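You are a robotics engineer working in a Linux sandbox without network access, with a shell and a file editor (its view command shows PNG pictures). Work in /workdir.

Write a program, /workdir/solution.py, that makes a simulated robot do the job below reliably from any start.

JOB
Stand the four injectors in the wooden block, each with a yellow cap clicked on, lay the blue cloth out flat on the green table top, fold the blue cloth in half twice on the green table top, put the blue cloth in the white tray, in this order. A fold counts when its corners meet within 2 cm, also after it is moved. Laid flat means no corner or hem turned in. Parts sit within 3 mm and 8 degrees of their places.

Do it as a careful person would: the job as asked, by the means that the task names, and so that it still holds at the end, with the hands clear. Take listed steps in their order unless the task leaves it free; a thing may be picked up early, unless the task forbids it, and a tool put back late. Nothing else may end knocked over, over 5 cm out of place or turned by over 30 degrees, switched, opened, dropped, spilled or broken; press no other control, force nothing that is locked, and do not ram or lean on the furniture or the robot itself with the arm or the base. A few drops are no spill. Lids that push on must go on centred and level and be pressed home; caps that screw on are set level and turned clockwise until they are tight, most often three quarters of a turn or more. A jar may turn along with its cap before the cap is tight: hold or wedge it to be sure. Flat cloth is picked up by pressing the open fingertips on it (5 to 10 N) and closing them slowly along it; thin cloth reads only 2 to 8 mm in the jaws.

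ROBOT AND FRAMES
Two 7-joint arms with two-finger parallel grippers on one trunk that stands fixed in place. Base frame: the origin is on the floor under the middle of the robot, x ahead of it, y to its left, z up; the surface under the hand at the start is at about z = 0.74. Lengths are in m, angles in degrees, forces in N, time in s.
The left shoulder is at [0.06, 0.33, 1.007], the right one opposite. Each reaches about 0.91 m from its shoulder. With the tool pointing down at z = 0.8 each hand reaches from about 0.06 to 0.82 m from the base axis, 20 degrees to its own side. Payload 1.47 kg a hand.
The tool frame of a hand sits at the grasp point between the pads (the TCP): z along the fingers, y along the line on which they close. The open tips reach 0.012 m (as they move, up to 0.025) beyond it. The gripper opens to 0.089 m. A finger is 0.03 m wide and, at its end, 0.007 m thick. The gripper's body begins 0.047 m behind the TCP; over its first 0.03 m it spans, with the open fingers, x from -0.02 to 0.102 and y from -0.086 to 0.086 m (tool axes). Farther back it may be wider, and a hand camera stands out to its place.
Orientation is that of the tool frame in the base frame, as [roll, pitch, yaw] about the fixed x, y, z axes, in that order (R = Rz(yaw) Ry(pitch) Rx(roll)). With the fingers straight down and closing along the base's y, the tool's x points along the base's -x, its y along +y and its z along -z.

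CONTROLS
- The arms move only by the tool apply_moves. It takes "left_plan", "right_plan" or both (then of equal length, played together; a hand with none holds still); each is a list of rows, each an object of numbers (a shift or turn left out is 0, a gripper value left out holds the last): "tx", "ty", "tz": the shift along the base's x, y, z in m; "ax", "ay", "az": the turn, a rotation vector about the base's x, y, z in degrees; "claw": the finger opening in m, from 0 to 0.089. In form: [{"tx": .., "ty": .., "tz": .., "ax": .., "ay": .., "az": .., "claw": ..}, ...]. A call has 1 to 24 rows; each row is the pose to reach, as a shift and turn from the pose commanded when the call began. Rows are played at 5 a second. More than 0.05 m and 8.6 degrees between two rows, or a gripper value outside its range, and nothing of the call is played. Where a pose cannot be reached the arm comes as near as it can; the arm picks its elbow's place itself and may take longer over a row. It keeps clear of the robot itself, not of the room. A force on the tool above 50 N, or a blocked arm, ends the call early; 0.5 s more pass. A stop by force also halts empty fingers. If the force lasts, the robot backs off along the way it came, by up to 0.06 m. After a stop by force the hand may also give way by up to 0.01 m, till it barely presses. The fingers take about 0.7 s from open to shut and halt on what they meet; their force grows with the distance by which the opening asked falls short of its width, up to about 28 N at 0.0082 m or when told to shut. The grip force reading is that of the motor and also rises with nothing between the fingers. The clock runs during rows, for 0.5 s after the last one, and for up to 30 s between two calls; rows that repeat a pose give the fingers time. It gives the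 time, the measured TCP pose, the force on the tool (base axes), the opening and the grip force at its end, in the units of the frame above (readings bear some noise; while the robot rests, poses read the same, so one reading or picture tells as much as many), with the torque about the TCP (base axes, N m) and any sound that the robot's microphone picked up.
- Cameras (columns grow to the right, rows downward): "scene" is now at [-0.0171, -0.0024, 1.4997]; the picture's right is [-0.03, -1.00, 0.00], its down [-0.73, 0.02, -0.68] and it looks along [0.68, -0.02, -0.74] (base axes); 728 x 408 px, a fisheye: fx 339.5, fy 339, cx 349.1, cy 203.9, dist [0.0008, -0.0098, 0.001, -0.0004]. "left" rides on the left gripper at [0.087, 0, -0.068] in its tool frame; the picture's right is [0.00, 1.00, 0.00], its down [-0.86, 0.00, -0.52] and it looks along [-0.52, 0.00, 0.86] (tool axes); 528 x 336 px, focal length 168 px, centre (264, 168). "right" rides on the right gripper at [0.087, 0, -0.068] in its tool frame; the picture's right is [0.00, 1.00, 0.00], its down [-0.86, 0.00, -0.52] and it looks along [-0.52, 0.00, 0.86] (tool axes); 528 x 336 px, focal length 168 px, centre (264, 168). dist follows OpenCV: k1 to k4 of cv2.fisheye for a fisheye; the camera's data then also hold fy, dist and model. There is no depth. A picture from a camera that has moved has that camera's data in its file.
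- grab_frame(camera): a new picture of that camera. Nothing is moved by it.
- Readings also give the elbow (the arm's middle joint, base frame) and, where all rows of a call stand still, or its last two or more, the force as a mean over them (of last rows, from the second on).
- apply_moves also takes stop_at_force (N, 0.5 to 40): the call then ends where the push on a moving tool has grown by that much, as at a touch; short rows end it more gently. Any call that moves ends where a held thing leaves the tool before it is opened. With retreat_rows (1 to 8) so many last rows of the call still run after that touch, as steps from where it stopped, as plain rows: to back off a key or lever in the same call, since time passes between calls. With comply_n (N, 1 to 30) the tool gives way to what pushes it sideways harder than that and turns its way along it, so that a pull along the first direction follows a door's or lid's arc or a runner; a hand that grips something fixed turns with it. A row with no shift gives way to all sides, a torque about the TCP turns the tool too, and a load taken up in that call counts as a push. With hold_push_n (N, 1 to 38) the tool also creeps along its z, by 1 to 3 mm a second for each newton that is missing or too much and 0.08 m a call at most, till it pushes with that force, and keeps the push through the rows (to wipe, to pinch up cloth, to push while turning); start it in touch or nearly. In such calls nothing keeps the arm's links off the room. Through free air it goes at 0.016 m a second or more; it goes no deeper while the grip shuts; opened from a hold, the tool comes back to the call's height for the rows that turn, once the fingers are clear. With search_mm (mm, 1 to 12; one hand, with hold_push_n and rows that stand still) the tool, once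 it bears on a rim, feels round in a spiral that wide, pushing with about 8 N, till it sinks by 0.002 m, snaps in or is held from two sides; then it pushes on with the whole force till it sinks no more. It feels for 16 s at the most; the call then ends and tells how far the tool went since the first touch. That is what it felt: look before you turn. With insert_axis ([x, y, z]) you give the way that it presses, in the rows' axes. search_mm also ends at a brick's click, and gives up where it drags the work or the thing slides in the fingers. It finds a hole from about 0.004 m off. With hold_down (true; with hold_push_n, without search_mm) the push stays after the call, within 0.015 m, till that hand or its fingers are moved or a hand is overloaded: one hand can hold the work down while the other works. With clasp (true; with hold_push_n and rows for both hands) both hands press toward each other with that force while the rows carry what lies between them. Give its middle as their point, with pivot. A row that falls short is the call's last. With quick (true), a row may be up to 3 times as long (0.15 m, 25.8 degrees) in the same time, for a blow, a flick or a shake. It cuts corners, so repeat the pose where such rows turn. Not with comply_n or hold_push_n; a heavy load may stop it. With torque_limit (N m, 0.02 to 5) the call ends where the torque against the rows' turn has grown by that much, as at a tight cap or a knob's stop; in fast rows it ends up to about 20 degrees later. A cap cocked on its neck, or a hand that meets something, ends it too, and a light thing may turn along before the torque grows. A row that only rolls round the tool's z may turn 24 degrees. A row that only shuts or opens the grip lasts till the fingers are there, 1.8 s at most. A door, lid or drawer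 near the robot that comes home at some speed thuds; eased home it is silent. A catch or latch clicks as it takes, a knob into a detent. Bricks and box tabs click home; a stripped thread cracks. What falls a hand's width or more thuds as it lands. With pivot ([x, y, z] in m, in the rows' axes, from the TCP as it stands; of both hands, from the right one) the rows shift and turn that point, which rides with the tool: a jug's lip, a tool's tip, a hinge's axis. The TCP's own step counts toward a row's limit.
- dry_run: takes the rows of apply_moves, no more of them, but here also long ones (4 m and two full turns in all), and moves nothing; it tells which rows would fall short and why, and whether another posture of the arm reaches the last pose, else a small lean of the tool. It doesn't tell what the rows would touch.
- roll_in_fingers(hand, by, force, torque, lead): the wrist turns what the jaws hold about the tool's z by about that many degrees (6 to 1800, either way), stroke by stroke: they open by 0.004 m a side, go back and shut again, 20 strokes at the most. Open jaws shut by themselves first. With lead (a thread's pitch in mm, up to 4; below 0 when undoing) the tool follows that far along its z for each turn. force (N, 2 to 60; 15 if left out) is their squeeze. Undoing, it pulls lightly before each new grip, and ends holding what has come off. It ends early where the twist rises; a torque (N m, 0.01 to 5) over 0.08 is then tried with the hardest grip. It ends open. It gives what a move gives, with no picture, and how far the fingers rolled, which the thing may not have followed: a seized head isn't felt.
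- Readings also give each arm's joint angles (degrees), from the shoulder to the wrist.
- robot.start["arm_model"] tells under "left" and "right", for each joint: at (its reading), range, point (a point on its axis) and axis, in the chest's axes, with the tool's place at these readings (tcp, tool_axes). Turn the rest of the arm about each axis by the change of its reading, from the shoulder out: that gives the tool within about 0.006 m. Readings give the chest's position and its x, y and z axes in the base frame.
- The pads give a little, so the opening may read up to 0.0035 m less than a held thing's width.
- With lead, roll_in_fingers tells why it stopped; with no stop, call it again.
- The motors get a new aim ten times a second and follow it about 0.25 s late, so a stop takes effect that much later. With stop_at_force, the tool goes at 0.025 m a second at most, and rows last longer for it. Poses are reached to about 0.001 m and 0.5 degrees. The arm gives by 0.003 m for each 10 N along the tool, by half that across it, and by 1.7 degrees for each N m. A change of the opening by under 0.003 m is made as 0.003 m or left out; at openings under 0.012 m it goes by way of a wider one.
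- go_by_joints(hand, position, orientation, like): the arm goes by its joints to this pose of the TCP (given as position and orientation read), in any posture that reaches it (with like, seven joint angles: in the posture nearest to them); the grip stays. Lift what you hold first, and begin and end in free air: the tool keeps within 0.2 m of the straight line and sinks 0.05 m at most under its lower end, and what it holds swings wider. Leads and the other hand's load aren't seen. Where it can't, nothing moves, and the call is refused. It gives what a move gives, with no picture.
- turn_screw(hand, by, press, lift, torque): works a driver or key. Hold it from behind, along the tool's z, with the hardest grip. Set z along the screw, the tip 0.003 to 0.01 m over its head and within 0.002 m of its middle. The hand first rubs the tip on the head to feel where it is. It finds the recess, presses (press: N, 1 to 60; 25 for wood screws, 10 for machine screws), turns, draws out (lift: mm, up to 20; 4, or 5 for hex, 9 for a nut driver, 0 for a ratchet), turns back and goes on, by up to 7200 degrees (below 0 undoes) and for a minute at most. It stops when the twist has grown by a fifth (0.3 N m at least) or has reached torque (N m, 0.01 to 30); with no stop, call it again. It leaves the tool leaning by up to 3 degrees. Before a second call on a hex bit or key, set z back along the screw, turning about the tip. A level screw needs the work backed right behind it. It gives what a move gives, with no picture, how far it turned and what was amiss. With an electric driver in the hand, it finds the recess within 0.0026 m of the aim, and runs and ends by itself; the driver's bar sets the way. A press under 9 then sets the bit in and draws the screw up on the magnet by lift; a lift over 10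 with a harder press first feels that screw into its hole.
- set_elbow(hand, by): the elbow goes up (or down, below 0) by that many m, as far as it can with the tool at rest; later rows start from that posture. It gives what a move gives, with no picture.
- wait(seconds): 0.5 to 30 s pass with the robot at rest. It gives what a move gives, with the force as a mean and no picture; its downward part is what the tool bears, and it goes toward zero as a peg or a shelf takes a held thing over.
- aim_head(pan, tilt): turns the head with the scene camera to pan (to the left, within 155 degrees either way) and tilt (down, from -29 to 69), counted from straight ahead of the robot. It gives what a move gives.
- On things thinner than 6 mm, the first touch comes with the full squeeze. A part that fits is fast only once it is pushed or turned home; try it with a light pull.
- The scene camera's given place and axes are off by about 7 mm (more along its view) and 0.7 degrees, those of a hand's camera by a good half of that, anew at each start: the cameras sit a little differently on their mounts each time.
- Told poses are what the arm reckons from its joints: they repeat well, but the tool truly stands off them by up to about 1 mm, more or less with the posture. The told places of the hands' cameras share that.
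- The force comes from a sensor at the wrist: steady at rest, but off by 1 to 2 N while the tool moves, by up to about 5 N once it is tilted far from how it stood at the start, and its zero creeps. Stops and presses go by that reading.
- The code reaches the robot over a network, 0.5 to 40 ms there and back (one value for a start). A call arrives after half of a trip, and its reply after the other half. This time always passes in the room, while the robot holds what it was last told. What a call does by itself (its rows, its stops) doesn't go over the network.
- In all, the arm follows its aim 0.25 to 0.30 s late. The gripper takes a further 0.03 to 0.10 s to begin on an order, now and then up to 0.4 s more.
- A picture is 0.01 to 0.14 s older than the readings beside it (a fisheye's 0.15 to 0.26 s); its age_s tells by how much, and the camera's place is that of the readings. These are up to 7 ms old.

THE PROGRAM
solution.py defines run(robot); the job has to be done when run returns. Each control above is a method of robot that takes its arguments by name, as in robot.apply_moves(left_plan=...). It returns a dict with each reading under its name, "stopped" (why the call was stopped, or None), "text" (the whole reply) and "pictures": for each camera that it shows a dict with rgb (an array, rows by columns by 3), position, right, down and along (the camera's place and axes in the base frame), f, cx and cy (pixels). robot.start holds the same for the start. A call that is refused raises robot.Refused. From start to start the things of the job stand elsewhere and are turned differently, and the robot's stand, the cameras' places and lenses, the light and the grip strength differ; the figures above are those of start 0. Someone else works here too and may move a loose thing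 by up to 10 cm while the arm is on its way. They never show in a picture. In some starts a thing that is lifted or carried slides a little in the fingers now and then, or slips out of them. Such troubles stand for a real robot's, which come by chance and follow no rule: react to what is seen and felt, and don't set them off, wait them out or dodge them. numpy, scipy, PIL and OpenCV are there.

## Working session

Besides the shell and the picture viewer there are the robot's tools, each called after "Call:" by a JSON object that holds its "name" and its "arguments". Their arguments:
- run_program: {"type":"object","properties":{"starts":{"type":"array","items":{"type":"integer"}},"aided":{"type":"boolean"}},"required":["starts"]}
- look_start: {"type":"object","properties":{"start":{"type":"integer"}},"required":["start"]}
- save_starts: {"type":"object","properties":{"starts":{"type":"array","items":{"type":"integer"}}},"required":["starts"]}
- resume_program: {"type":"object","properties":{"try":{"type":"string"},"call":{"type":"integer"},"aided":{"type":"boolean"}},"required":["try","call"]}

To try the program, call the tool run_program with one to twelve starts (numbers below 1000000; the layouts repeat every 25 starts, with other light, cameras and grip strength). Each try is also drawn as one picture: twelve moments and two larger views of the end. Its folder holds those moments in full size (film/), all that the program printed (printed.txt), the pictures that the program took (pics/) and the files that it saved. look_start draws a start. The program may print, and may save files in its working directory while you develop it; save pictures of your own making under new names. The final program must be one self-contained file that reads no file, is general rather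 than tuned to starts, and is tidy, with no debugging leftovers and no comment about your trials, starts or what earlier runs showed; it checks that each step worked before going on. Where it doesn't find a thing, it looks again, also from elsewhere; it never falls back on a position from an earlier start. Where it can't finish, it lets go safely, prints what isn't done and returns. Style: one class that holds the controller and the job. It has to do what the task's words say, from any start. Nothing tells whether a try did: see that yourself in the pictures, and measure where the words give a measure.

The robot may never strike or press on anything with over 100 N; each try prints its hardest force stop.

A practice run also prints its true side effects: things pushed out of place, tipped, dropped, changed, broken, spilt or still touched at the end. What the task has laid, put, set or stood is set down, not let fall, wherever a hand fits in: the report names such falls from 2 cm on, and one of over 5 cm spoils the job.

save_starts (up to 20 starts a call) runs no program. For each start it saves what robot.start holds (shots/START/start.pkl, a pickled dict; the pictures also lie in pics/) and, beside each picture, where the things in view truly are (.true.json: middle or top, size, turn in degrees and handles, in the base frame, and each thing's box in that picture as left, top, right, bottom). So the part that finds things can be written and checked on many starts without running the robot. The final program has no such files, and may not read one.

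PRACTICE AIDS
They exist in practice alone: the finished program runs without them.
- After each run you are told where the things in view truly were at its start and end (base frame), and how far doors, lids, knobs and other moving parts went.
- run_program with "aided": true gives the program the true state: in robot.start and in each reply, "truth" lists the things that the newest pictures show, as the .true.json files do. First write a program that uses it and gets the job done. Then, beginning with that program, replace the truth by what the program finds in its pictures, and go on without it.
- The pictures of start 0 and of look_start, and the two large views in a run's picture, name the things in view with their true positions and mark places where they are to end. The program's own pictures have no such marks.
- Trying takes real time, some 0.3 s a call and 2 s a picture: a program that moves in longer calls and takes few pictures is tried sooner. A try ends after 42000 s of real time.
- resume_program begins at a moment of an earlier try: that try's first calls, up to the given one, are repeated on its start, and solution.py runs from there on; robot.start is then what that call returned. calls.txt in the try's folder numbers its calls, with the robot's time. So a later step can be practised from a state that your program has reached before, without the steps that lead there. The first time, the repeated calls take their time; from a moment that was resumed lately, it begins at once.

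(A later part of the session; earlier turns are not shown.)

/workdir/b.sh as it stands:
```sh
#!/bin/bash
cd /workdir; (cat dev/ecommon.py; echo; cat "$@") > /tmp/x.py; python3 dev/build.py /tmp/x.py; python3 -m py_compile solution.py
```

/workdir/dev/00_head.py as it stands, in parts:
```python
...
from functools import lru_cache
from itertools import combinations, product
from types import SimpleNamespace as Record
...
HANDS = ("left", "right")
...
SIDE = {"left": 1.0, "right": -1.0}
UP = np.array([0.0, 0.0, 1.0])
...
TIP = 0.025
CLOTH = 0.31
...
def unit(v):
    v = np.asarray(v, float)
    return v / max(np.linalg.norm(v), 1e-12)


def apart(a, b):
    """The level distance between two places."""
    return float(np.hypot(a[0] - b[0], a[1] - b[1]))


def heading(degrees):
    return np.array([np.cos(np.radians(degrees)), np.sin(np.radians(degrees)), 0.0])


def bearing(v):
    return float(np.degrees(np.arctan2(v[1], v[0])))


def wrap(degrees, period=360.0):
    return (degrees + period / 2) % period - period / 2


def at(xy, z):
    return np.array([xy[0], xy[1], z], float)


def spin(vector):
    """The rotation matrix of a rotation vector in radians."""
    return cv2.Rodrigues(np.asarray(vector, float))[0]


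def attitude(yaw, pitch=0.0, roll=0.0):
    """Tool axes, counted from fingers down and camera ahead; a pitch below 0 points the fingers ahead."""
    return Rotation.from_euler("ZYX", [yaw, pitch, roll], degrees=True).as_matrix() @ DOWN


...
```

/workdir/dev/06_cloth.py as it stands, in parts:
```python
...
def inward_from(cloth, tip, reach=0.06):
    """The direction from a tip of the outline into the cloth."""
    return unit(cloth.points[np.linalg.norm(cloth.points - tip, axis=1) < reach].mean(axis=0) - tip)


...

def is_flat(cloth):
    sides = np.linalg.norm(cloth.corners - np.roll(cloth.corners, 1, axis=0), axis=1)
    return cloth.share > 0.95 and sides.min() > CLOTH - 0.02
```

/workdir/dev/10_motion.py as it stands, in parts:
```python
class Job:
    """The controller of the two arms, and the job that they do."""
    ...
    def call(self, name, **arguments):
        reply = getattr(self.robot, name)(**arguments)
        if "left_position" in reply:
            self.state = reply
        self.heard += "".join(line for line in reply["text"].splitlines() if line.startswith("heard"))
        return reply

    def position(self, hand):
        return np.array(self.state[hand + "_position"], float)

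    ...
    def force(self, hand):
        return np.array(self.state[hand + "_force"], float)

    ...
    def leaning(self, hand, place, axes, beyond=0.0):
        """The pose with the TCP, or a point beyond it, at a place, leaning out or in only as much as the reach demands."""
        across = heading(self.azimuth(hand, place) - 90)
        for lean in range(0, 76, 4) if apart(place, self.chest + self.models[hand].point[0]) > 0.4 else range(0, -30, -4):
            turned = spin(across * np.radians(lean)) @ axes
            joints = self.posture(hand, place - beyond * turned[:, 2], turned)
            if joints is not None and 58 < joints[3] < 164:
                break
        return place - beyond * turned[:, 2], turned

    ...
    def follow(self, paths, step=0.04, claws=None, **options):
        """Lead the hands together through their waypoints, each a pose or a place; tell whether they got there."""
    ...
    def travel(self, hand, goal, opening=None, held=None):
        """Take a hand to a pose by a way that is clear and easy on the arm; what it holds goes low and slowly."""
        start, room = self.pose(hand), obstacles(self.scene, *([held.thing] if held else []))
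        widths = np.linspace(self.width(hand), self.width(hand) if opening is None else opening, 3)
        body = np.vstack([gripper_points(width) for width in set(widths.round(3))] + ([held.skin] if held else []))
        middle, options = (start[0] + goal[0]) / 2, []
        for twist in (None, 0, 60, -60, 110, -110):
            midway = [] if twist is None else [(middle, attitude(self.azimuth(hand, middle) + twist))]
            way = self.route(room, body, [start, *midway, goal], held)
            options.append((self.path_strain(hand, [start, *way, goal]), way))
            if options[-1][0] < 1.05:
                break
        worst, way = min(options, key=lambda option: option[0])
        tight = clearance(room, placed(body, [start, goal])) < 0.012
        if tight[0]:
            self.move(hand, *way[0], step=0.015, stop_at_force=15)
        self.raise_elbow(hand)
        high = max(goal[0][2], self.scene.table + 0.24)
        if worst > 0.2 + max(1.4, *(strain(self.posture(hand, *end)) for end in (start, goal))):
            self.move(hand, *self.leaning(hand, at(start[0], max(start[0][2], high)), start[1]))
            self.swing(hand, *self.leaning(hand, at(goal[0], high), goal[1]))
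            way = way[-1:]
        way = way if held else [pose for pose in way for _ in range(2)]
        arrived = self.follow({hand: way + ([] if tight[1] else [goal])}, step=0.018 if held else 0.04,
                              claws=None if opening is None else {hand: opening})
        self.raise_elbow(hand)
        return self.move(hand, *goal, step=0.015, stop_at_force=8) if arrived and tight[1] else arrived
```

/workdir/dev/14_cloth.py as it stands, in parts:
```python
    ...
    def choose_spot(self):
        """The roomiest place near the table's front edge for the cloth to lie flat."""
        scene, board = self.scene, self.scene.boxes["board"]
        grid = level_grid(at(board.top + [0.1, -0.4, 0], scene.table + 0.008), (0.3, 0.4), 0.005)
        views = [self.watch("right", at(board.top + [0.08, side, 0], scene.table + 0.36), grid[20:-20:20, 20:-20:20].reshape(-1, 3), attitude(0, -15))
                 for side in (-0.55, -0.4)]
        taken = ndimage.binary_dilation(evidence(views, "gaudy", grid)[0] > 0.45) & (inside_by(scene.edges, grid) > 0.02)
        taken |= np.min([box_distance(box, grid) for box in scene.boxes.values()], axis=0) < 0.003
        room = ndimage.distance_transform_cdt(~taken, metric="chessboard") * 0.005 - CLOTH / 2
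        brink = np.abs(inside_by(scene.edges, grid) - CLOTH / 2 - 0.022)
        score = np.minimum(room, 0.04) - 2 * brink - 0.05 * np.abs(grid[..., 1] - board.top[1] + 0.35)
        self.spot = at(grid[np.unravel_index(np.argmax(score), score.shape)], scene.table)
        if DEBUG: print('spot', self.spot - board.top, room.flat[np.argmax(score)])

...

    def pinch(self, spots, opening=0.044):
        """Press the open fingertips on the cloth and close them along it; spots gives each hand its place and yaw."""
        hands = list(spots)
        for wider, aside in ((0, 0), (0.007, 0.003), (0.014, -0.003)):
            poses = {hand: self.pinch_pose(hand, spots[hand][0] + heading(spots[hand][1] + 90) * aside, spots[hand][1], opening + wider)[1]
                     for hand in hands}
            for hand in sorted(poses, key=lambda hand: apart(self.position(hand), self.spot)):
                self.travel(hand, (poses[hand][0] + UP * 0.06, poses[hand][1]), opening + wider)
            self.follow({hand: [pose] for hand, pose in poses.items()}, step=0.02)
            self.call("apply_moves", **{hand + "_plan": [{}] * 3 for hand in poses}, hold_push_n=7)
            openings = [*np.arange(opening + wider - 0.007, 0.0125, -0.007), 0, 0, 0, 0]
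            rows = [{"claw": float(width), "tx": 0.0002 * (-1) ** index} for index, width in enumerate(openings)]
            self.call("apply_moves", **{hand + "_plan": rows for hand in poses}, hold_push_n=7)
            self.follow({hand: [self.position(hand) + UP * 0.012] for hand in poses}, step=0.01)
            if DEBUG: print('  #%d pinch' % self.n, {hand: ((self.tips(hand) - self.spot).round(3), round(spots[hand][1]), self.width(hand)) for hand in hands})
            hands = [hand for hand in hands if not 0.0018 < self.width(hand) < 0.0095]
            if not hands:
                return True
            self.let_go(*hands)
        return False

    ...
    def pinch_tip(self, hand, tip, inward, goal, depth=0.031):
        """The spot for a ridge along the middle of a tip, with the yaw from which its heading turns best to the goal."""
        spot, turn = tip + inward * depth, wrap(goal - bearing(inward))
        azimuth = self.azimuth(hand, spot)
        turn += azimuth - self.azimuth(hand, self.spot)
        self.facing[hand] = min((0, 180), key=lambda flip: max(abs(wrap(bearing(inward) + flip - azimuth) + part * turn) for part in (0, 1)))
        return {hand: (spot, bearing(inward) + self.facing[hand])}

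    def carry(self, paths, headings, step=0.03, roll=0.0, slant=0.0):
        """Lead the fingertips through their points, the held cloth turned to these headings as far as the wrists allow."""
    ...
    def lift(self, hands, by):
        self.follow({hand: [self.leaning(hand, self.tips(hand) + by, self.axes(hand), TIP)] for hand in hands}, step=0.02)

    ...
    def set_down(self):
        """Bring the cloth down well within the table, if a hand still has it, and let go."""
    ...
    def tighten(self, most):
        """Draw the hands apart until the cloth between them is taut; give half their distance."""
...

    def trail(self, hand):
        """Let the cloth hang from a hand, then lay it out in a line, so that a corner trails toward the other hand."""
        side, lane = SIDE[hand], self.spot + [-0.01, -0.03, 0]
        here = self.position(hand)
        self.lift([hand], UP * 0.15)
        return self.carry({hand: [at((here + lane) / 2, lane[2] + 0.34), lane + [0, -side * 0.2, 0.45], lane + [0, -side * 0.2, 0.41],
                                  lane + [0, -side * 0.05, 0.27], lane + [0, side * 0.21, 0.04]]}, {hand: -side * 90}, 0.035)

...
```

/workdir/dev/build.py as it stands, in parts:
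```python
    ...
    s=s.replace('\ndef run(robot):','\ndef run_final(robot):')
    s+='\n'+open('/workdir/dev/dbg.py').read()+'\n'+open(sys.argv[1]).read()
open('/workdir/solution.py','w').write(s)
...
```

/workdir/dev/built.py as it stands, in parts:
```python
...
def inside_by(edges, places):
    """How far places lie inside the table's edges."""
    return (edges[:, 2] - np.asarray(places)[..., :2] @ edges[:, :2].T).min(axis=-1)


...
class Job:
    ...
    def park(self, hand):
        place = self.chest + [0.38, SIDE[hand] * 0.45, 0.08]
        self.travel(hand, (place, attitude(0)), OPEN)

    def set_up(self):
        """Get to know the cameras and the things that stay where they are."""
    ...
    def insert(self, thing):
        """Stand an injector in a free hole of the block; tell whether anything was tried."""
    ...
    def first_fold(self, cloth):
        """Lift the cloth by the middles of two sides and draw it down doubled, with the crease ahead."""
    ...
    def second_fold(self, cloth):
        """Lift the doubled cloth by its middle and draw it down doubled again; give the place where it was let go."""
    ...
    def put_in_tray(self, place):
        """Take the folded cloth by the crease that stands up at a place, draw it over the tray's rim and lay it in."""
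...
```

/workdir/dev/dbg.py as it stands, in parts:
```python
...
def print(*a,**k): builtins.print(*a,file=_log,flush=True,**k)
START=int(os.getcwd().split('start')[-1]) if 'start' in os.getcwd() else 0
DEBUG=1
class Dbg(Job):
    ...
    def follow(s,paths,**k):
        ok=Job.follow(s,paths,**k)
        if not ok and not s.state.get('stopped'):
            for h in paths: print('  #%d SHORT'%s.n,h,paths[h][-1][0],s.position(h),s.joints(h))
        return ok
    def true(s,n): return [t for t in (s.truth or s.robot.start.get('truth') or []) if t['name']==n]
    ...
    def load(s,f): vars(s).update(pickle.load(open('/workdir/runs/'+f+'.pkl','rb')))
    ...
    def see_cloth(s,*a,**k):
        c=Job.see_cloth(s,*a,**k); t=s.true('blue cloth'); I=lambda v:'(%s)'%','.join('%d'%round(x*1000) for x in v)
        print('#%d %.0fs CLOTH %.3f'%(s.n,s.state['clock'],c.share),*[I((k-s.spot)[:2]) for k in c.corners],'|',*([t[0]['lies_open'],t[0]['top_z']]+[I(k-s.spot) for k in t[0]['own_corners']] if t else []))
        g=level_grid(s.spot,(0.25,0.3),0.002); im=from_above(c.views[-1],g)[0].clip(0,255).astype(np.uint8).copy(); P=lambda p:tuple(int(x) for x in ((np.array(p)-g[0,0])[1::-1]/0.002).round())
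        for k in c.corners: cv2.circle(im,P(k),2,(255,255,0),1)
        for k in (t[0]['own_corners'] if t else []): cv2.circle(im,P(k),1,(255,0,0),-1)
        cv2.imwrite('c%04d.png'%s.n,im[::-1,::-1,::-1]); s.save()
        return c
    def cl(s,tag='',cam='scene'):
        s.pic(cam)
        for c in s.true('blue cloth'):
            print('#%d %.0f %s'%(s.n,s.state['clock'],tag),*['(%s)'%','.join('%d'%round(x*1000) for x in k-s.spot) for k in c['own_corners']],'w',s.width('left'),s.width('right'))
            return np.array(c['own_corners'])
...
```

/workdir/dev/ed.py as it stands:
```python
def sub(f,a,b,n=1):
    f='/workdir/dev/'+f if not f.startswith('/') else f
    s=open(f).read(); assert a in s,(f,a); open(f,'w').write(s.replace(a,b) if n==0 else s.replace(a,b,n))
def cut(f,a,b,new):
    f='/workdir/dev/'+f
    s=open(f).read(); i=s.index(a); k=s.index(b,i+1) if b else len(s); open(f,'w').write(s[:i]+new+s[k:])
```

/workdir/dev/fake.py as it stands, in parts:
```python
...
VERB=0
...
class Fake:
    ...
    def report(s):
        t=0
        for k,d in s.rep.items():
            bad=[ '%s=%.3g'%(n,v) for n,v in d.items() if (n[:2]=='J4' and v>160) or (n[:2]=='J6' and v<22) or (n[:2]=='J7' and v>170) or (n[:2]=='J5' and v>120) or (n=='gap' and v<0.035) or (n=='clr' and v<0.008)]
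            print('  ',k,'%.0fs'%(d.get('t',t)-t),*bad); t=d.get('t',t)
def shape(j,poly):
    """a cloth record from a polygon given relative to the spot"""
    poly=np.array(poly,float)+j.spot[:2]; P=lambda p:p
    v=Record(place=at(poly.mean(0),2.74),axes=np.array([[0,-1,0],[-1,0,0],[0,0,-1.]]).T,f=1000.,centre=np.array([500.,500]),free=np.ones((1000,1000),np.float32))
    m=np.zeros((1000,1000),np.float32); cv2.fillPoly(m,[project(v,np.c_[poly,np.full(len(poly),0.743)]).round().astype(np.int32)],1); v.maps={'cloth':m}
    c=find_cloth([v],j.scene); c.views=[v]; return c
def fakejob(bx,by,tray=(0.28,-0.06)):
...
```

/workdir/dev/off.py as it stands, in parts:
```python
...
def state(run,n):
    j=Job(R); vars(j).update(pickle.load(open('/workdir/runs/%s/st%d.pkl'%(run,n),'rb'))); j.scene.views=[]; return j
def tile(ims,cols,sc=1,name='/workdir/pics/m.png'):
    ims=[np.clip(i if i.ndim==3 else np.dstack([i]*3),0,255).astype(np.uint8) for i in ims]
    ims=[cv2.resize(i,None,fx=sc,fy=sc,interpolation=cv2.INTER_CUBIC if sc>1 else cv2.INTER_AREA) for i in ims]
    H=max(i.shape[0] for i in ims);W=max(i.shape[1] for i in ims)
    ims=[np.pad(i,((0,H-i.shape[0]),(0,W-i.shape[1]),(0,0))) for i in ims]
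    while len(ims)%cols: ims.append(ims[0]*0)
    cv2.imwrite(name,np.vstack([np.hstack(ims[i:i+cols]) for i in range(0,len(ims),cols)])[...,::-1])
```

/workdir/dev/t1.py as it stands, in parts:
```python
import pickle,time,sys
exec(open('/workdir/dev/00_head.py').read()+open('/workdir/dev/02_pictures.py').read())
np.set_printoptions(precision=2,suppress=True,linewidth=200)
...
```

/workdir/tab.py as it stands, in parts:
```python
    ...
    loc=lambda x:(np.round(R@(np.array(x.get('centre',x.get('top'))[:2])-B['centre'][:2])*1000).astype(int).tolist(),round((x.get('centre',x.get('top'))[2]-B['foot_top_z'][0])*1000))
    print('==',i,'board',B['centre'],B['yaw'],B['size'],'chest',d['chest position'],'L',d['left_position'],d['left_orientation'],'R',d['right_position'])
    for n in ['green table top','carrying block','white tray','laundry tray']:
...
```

View /workdir/pics/m.png

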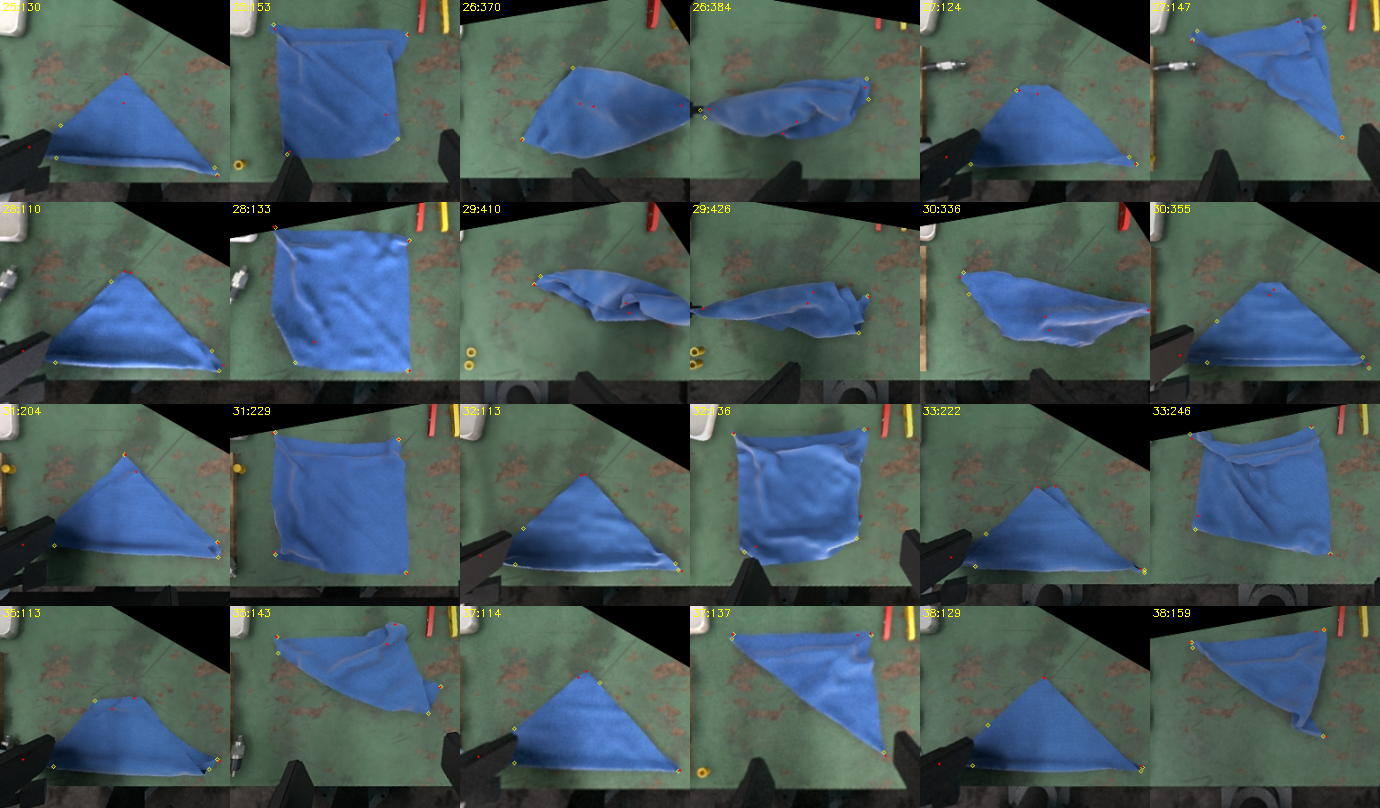

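```bash
cd /workdir; python3 - <<'E'
import glob,re,cv2,numpy as np,json
rows=[]
for s in range(15):
    best=None
    for f in glob.glob('shots/%d/pics/*.true.json'%s):
        d=json.load(open(f)); d=d['things'] if isinstance(d,dict) and 'things' in d else d
        for t in d:
            if t['name']=='blue cloth' and 'own_corners' in t: best=t
    if best:
        c=np.array(best['centre']); print(s,best.get('lies_open'),*['(%d,%d,%d)'%tuple((np.array(k)-[c[0],c[1],0.74])*1000) for k in best['own_corners']], best.get('top_z'))
print(best)
E
ls runs/032_start28/ | grep -v -E "^(c0|st)"; ls runs/031_start5/pics 2>/dev/null | wc -l; ls data | head -30 | tr '\n' ' '; nproc; free -g | head -2; python3 -c "import mujoco" ; python3 -c "import numba"; which gcc g++ cc clang
```

```text
0 0.21 (95,50,1) (49,-47,1) (-47,-9,61) (21,90,1) 0.814
1 0.29 (106,74,1) (66,-36,1) (-69,-12,1) (-81,82,1) 0.798
2 0.25 (113,31,18) (57,-45,1) (-53,-37,1) (-10,93,2) 0.798
3 0.23 (115,17,20) (36,-51,1) (-64,-29,1) (13,84,4) 0.798
4 0.22 (108,-1,13) (27,-51,1) (-45,-10,1) (36,87,2) 0.809
5 0.3 (128,-2,1) (43,-70,1) (-58,-6,1) (6,127,1) 0.804
6 0.29 (114,9,5) (55,-47,1) (-44,-13,1) (-103,83,1) 0.795
7 0.24 (98,35,1) (44,-67,1) (-79,-6,1) (42,49,46) 0.811
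8 0.2 (50,79,1) (40,-44,1) (-51,-18,1) (36,82,8) 0.807
9 0.21 (92,31,5) (40,-55,1) (-50,-12,1) (35,84,1) 0.806
10 0.24 (104,39,19) (49,-71,1) (-59,54,1) (38,69,1) 0.8
11 0.2 (69,82,14) (59,-37,1) (-62,-15,1) (30,46,37) 0.809
12 0.24 (108,31,7) (65,-63,1) (-91,-4,1) (-2,85,8) 0.798
13 0.37 (125,-4,1) (45,-73,1) (-78,-14,1) (-48,127,1) 0.796
14 0.25 (117,21,20) (53,-64,1) (-45,-3,1) (1,87,16) 0.799
{'name': 'blue cloth', 'centre': [0.466, -0.377, 0.759], 'corners': [[0.356, -0.388, 0.751], [0.424, -0.461, 0.744], [0.584, -0.356, 0.76], [0.467, -0.29, 0.756]], 'top_z': 0.799, 'own_corners': [[0.584, -0.356, 0.76], [0.52, -0.441, 0.741], [0.421, -0.38, 0.741], [0.467, -0.29, 0.756]], 'lies_open': 0.25, 'box': [9, 105, 105, 188]}
calls.txt
film.png
log.txt
printed.txt
solution.py
0
E.pkl d0.pkl d1.pkl d10.pkl d12.pkl d2.pkl d3.pkl d4.pkl d6.pkl d7.pkl d9.pkl 2
               total        used        free      shared  buff/cache   available
Mem:               3           0           3           0           0           3Traceback (most recent call last):
  File "<string>", line 1, in <module>
    import numba
ModuleNotFoundError: No module named 'numba'
which: no gcc in (/usr/local/sbin:/usr/local/bin:/usr/sbin:/usr/bin:/sbin:/bin)
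which: no g++ in (/usr/local/sbin:/usr/local/bin:/usr/sbin:/usr/bin:/sbin:/bin)
which: no cc in (/usr/local/sbin:/usr/local/bin:/usr/sbin:/usr/bin:/sbin:/bin)
which: no clang in (/usr/local/sbin:/usr/local/bin:/usr/sbin:/usr/bin:/sbin:/bin)
```

View /workdir/runs/032_start37/film.png

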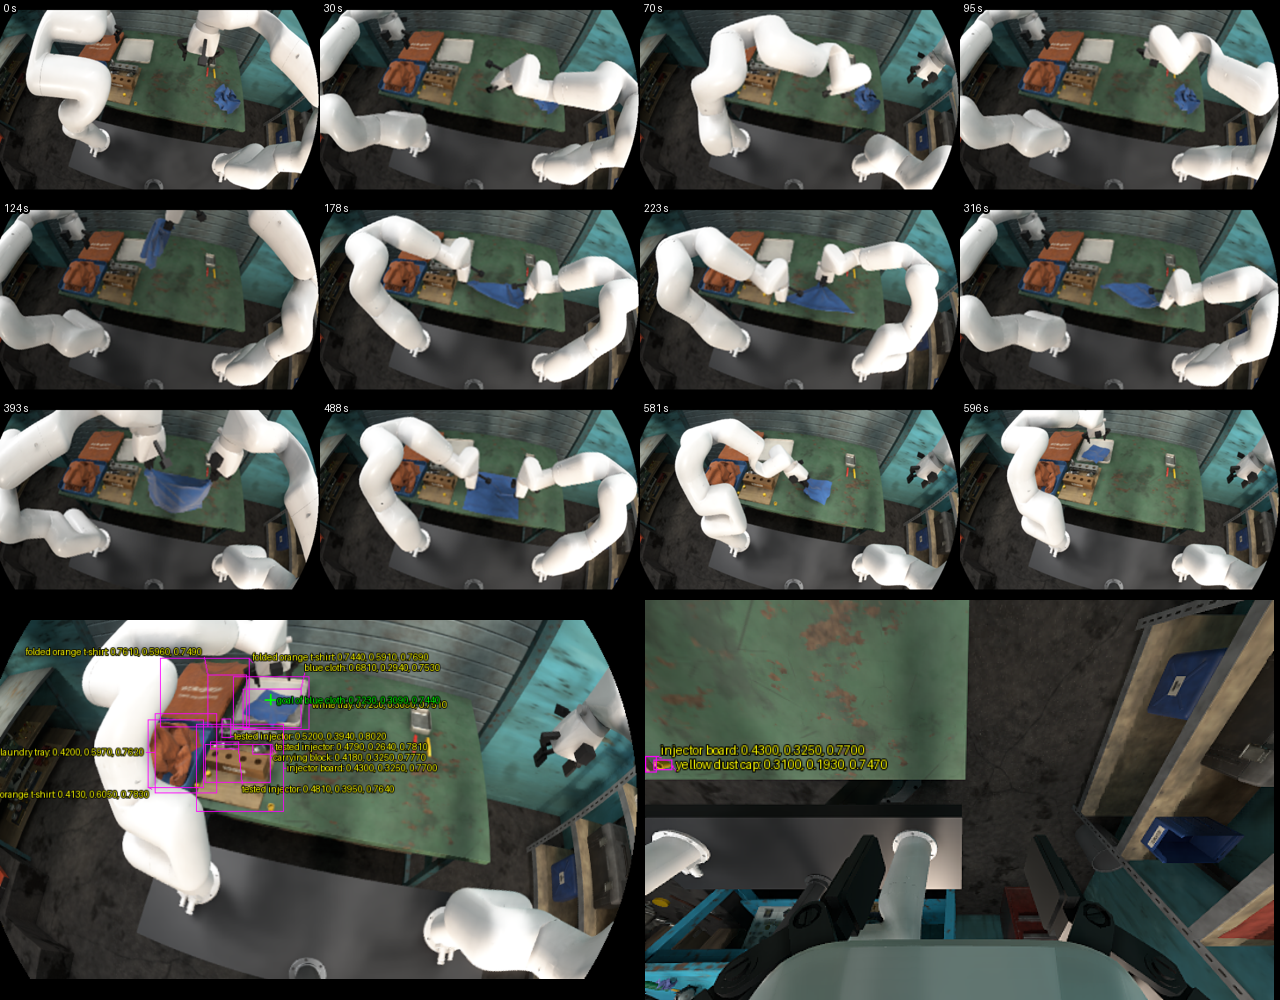

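```bash
cd /workdir; grep -c "left the tool" runs/032_*/log.txt | sed 's/.*start//; s/.log.txt//' | tr '\n' ' '; python3 - <<'E'
exec(open('/workdir/dev/off.py').read())
ims=[]
for s in range(15):
    best=None
    for cam in ('right','scene'):
        d=json.load(open('shots/%d/pics/000_%s.true.json'%(s,cam))); d=d['things'] if isinstance(d,dict) and 'things' in d else d
        for t in d:
            if t['name']=='blue cloth':
                b=t['box']; a=(b[2]-b[0])*(b[3]-b[1])
                if best is None or a>best[0]: best=(a,cam,t)
    a,cam,t=best; b=t['box']; im=cv2.imread('shots/%d/pics/000_%s.png'%(s,cam))[...,::-1]
    c=np.array([(b[0]+b[2])/2,(b[1]+b[3])/2]); r=max(b[2]-b[0],b[3]-b[1])/2+4; k=135/r
    M=np.array([[k,0,135-k*c[0]],[0,k,135-k*c[1]]]); o=cv2.warpAffine(im,M,(270,270),flags=cv2.INTER_CUBIC); o=np.clip(o*1.3,0,255).astype(np.uint8)
    if cam=='right':
        p=json.load(open('shots/%d/pics/000_right.json'%s))
        for i,q in enumerate(t['own_corners']):
            v=np.array(q)-p['position']; u=np.array([v@p['right'],v@p['down']])/(v@p['along'])*p['f']+[p['cx'],p['cy']]; u=(M@np.r_[u,1]).astype(int)
            cv2.circle(o,tuple(u),2,(255,0,0),-1); cv2.putText(o,str(i),tuple(u+3),0,0.4,(255,255,0))
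    cv2.putText(o,'%d %s'%(s,cam),(2,12),0,0.4,(255,255,0)); ims.append((a,o))
tile([o for a,o in sorted(ims,key=lambda x:-x[0])[:10]],5)
E
```

```text
25:0 26:0 27:0 28:0 29:0 30:0 31:0 32:0 33:0 35:1 37:0 38:1 
```

View /workdir/pics/m.png

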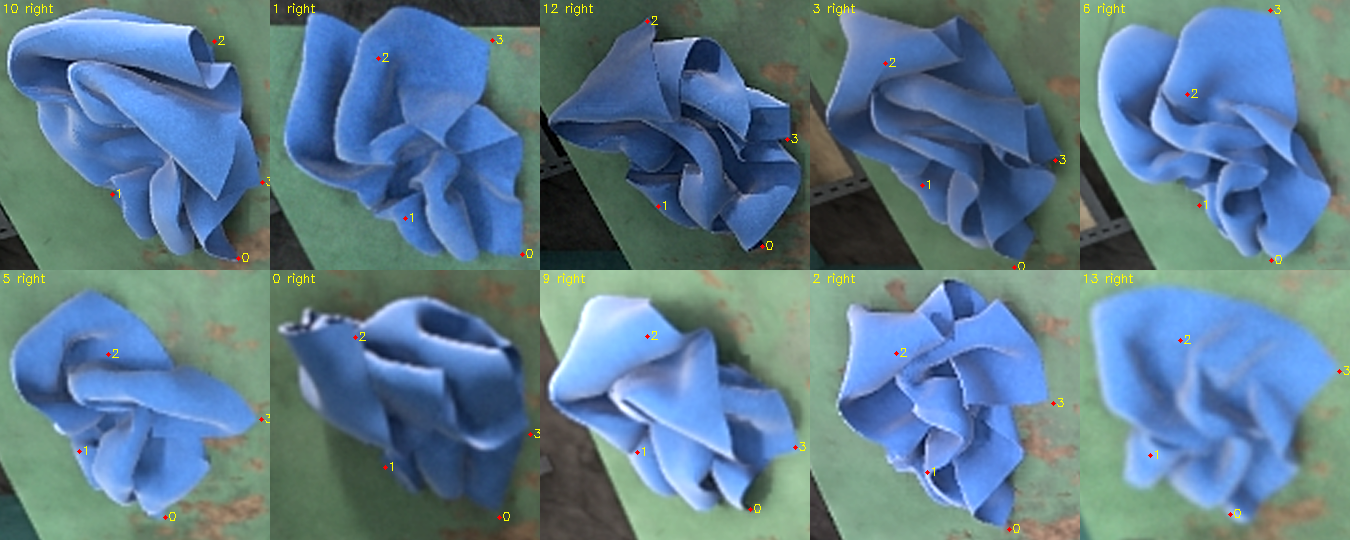

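```bash
cd /workdir; cp dev/14_cloth.py dev/old14b.txt
python3 - <<'E'
import sys; sys.path.insert(0,'dev')
from ed import *
s=open('dev/14_cloth.py').read()
s=s[:s.index('    def trail(self')]+'''    def clear_until(self, start, end):
        """The farthest point on the way from start to end that leaves room for the fingers."""
        points = start + np.linspace(0, 1, 41)[:, None] * (end - start)
        room = np.minimum(np.linalg.norm(points[:, None, :2] - self.taken[:, :2], axis=2).min(axis=1) - 0.03, inside_by(self.scene.edges, points) - 0.012)
        blocked = np.flatnonzero(room < min(room[0], 0))
        return points[blocked[0] - 1] if len(blocked) else end

    def touch_pose(self, hand, spot, way, lean):
        """The pose with the shut fingertips just above a spot, broadside to a direction and leaning that way."""
        azimuth = self.azimuth(hand, spot)
        yaw = azimuth + wrap(bearing(way) + 90 - azimuth, 180)
        return self.leaning(hand, at(spot, self.scene.table + 0.009), spin(np.cross(UP, way) * np.radians(lean)) @ attitude(yaw), TIP)

    def drag(self, strokes, force=7):
        """Press the shut fingertips on the cloth and draw them along; strokes gives each hand its start and end."""
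        strokes = {hand: (start, self.clear_until(start, end)) for hand, (start, end) in strokes.items()}
        middle = np.mean([start for start, _ in strokes.values()], axis=0)
        ways = {hand: unit(at(start - middle if len(strokes) > 1 else end - start, 0)) for hand, (start, end) in strokes.items()}
        poses = {hand: self.touch_pose(hand, start, ways[hand], 12 * (len(strokes) > 1)) for hand, (start, _) in strokes.items()}
        self.come_down(poses, 0.0)
        self.call("apply_moves", **{hand + "_plan": [{}] * 3 for hand in poses}, hold_push_n=force)
        self.follow({hand: [self.leaning(hand, at(end, self.tips(hand)[2]), poses[hand][1], TIP)] for hand, (_, end) in strokes.items()},
                    step=0.015, hold_push_n=force)
        if DEBUG: print('  #%d drag' % self.n, *[(hand[0], ((strokes[hand][0] - self.spot)[:2] * 1000).round(), ((self.tips(hand) - self.spot) * 1000).round(), self.force(hand)) for hand in strokes])
        self.lift(strokes, UP * 0.07)

    def pull_out(self, cloth, direction):
        """Draw two opposite places of the cloth's rim apart, toward where they belong when it lies flat."""
        strokes = {}
        for hand in HANDS:
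            way = heading(direction) * SIDE[hand]
            offsets = cloth.outline - cloth.middle
            rim = cloth.outline[np.argmax(offsets @ way - 0.3 * np.abs(offsets @ np.cross(UP, way)))]
            strokes[hand] = (rim + inward_from(cloth, rim) * 0.02, self.spot + way * (CLOTH / 2 - 0.012) / np.abs(way).max())
        self.drag(strokes)
        self.park("left")

    def take_edge(self, cloth, edge):
        """Pinch the two corners at the ends of an edge."""
        spots = {}
        for hand, tip in zip(HANDS, edge):
            spots.update(self.pinch_tip(hand, tip, inward_from(cloth, tip), -SIDE[hand] * 135))
        return self.pinch(spots)

    def carry_edge(self, middles, half, turn=0.0):
        """Lead the middle of the edge that the hands hold through these points, turned so far from lying across."""
        return self.carry({hand: [middle + heading(turn + 90) * SIDE[hand] * half for middle in middles] for hand in HANDS},
                          {hand: turn - SIDE[hand] * 135 for hand in HANDS})

    def lay_flat(self):
        """Let the cloth hang from two corners in front of the table, and draw it on over the edge, which combs it out."""
        left, right = map(self.tips, HANDS)
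        half, turn = min(apart(left, right) / 2 - 0.005, 0.118), wrap(bearing(left - right) - 90)
        middle, brink = at((left + right) / 2, self.spot[2]), self.spot - [inside_by(self.scene.edges, self.spot), 0, 0]
        self.lift(HANDS, UP * 0.04)
        for part in (0.0, 0.33, 0.67, 1.0):
            if not self.carry_edge([middle + (self.spot - middle) * part + UP * (0.15 + 0.18 * part)], half, turn * (1 - part)):
                return False
        half = self.tighten(0.15)
        self.cl("hang")
        path = [(-0.035, 0.33), (-0.035, 0.14), (0.04, 0.07), (0.14, 0.03), (0.25, 0.012)]
        if not self.carry_edge([brink + [x, 0, z] for x, z in path[:3]], half): return False
        self.cl("over")
        return self.carry_edge([brink + [x, 0, z] for x, z in path[3:]] + [self.spot + [0.135, 0, 0.005]], half)
'''
s=s.replace('''            for hand in sorted(poses, key=lambda hand: apart(self.position(hand), self.spot)):
                self.travel(hand, (poses[hand][0] + UP * 0.06, poses[hand][1]), opening + wider)
            self.follow({hand: [pose] for hand, pose in poses.items()}, step=0.02)
''','''            self.come_down(poses, opening + wider)
''').replace('''    def pinch(self, spots''','''    def come_down(self, poses, opening):
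        for hand in sorted(poses, key=lambda hand: apart(self.position(hand), self.spot)):
            self.travel(hand, (poses[hand][0] + UP * 0.07, poses[hand][1]), opening)
        self.follow({hand: [pose] for hand, pose in poses.items()}, step=0.02)

    def pinch(self, spots''').replace('''        self.spot = at(grid[np''','''        self.taken = grid[taken]
        self.spot = at(grid[np''')
open('dev/14_cloth.py','w').write(s)
sub('10_motion.py','range(0, -30, -4)','range(0, -62, -4)')
sub('06_cloth.py','''def is_flat(''','''def sharp_tips(cloth):
    """The tips of the outline, clockwise, each with the angle that the cloth fills around it."""
    outline = cloth.outline[::2]
    distances = np.linalg.norm(outline[:, None, :2] - cloth.points[::3, :2], axis=2)
    area = 3 * cloth.share * CLOTH ** 2 / len(cloth.points)
    angles = np.mean([(distances < reach).sum(axis=1) * area / (np.pi * reach ** 2) * 360 for reach in (0.025, 0.05)], axis=0)
    near = np.linalg.norm(outline[:, None] - outline, axis=2) < 0.03
    tips = [(outline[index], angles[index]) for index in range(len(outline))
            if angles[index] < 135 and index == np.argmin(np.where(near[index], angles, 360))]
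    return sorted(tips, key=lambda tip: -bearing(tip[0] - cloth.middle))


def whole_edges(cloth):
    """Pairs of tips that may be the ends of one side, each with a cost; the left end first, as seen from the cloth."""
    edges = []
    for (left, left_angle), (right, right_angle) in permutations(sharp_tips(cloth), 2):
        outward = np.cross(UP, unit(right - left))
        beyond = ((cloth.points - left) @ outward > 0.01).mean()
        cost = abs(apart(left, right) - CLOTH) / 0.02 + (abs(left_angle - 95) + abs(right_angle - 95)) / 20 + beyond / 0.04
        edges.append(Record(ends=(left, right), turn=bearing(outward), cost=cost))
    return sorted(edges, key=lambda edge: edge.cost)


def is_flat(''')
sub('00_head.py','combinations, product','combinations, permutations, product')
s=open('dev/dbg.py').read()
s=s.replace("*[I((k-s.spot)[:2]) for k in c.corners],'|',","").replace("for k in c.corners: cv2.circle(im,P(k),2,(255,255,0),1)","for k,a in sharp_tips(c): cv2.circle(im,P(k),2,(255,255,0) if a<112 else (0,0,0),1)")
s=s.replace("if not ok and not s.state.get('stopped'):","if not ok and not s.state.get('stopped') and max(np.linalg.norm(s.position(h)-(p[-1][0] if isinstance(p[-1],tuple) else p[-1])) for h,p in paths.items())>0.012:")
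open('dev/dbg.py','w').write(s)
E
cat > dev/e17.py <<'E'
def quick(j): return j.see_cloth(sides=(0,))
def flatten(j):
    c=j.see_cloth(near=j.spot+[0,-0.25,0]); goal=j.spot+[0.06,0.09,0]
    rim=c.outline[np.argmax(c.outline@heading(100))]
    j.drag({'right':(rim+inward_from(c,rim)*0.022,goal)})
    for d in j.v['dirs']:
        j.pull_out(quick(j),d)
    for n in range(2):
        c=j.see_cloth(); E=[e for e in whole_edges(c) if abs(e.turn)<105]; print('edges',[(round(e.cost,1),round(e.turn)) for e in whole_edges(c)[:4]])
        if n and is_flat(c): return c
        print('laid',j.take_edge(c,E[0].ends) and j.lay_flat()); j.set_down()
        c=quick(j)
        if c.share<0.96:
            j.pull_out(c,45); j.pull_out(quick(j),135)
    return j.see_cloth()
def variant(i):
    return dict(dirs=((135,45,135,45),(160,70,115,25))[i%2],roll1=22,op1=(0.04,0.05)[i//2%2],roll2=(-55,-40)[i//4%2],depth2=(0.095,0.075)[i%2],op2=0.07)
def run(robot):
    j=Dbg(robot); j.limit=520; t0=time.time(); j.v=variant(ORDER.index(START))
    try:
        j.set_up(); j.scene.heaps=[]; j.park('left'); j.choose_spot()
        c=flatten(j)
        if c.share>0.94:
            j.first_fold(c); j.set_down(); c=j.see_cloth()
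            pose=j.second_fold(c); j.set_down(); c=j.see_cloth(); j.park('right')
            j.put_in_tray(pose); j.see_cloth('left',j.scene.boxes['tray'].top,(0,),0.25,False)
        print('DONE',j.n,j.state['clock'],time.time()-t0)
    except Exception:
        import traceback; print(traceback.format_exc())
ORDER=[0,1,2,4,6,7,10,13]
E
cat > /tmp/r5.py <<'E'
exec(open('/workdir/dev/off.py').read()); exec(open('/workdir/dev/fake.py').read()); DEBUG=0; VERB=0
exec(open('/workdir/dev/e17.py').read()); Job.cl=lambda *a:0
Job.tighten=lambda s,most: most-0.02
sq=lambda r,a:[(heading(a+45+90*i)*r*1.414)[:2] for i in range(4)]
for bx,by,tr in ((0.58,0.375,(0.26,0)),(0.58,0.225,(0.29,-0.03)),(0.38,0.275,(0.28,-0.01)),(0.43,0.425,(0.29,-0.09))):
    print('==',bx,by); j,f=fakejob(bx,by,tr); j.v=variant(1); j.spot[1]=by-0.34; j.taken=np.array([[bx+.17,by-.53,0]])
    for h in HANDS: j.park(h)
    c=shape(j,[(-.1,-.4),(.05,-.35),(.05,-.25),(-.1,-.25)]); f.tag='drag'; j.drag({'right':(j.spot+[0,-.27,0],j.spot+[.06,.09,0])})
    for d in (160,70,115,25,45,135):
        f.tag='pull%d'%d; j.queue=[sq(0.07,10)]; j.pull_out(quick(j),d)
    for a in (0,60,100,-60,-100):
        f.tag='lay%d'%a; j.queue=[sq(0.15,a)]; c=j.see_cloth(); e=min(whole_edges(c)[:4],key=lambda e:abs(e.turn-a)); j.take_edge(c,e.ends); j.lay_flat(); j.set_down()
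    f.report()
print([(round(e.cost,1),round(e.turn)) for e in whole_edges(c)[:5]],[round(a) for _,a in sharp_tips(c)])
E
python3 /tmp/r5.py 2>&1 | tr '\n' ';' | sed 's/==/\n==/g; s/  */ /g' | cut -c1-900
```

```text
== 0.58 0.375; 14s; drag 15s; pull160 21s J6l=12; pull70 22s; pull115 22s J6l=21.6; pull25 24s J6r=14.6; pull45 24s J6r=14.7; pull135 22s J6l=10.3; lay0 43s; lay60 50s; lay100 44s gap=0.002; lay-60 45s; lay-100 47s gap=0.019;
== 0.58 0.225; UNREACH lay-60 left [ 0.685 -0.033 0.931] (-14,0,0); UNREACH lay-60 left [ 0.68 -0.026 0.915] (-13,0,0); UNREACH lay-60 left [ 0.672 -0.013 0.94 ] (-13,0,0); UNREACH lay-100 left [ 0.635 -0.126 0.919] (-43,0,0); UNREACH lay-100 left [ 0.626 -0.106 0.917] (-42,0,0); UNREACH lay-100 left [ 0.62 -0.092 0.941] (-41,0,0); 14s; drag 14s; pull160 23s J6l=20.8; pull70 23s; pull115 23s; pull25 25s J6r=9.8 gap=0.0334; pull45 25s J6r=17.2; pull135 24s J6l=14.7; lay0 47s; lay60 45s; lay100 46s; lay-60 41s; lay-100 40s;
== 0.38 0.275; 14s; drag 14s; pull160 26s J6l=12; pull70 24s J4r=164 J6r=8.91; pull115 23s J4l=161 J6l=7.88 J4r=161; pull25 27s J4r=161 J6r=7.02; pull45 27s J4r=163 J6r=8.51; pull135 27s J4l=163 J6l=12.6; lay0 43s J4r=163; lay60 45s J4r=163; lay100 46s J4r=163; lay-60 44s J4r=164; lay-100 49s J4r=163;
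== 0.43 0.425; 14s; drag 15s; pull160 21s J4l=162 J6l=6.81; pull70 21s J6r=11.5; pull115 21s J4l=164 J6l=12.8; pull25 23s J6r=12.7; pull45 23s clr=-0.000354 J4r=162 J6r=6.46; pull135 21s J4l=163 J6l=6.87 J4r=161; lay0 42s J4l=163 clr=0.00454; lay60 44s J4l=163 clr=0.00454; lay100 44s J4l=163 clr=0.00454; lay-60 43s J4l=163 clr=0.00454; lay-100 46s J4l=163 clr=0.00454;[(np.float64(1.2), 80), (np.float64(1.4), 170), (np.float64(1.5), -100), (np.float64(1.7), -10), (np.float64(17.8), -55)] [101, 103, 108, 104];
```

```bash
cd /workdir; python3 - <<'E'
import sys; sys.path.insert(0,'dev')
from ed import *
sub('14_cloth.py','spin(np.cross(UP, way) * np.radians(lean))','spin(np.cross(UP, [max(way[0], 0), way[1], 0]) * np.radians(lean))')
sub('14_cloth.py','self.travel(hand, (poses[hand][0] + UP * 0.07, poses[hand][1]), opening)','self.travel(hand, self.leaning(hand, poses[hand][0] + UP * 0.07, poses[hand][1]), opening)')
sub('10_motion.py','[(middle, attitude(self.azimuth(hand, middle) + twist))]','[self.leaning(hand, middle, attitude(self.azimuth(hand, middle) + twist))]')
sub('06_cloth.py','(abs(left_angle - 95) + abs(right_angle - 95))','(abs(left_angle - 100) + abs(right_angle - 100))')
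sub('06_cloth.py','angles[index] < 135','angles[index] < 145')
E
sed -i 's/if a<112/if a<120/' dev/dbg.py; python3 /tmp/r5.py 2>&1 | grep -E "UNREACH|Error|J6.=[0-9]\." | head; ./b.sh dev/e17.py
```

```text
   UNREACH lay-60 left [ 0.766 -0.162  0.808] (-14,-34,-12)
   UNREACH lay-100 left [ 0.696 -0.262  0.804] (-56,-35,8)
```

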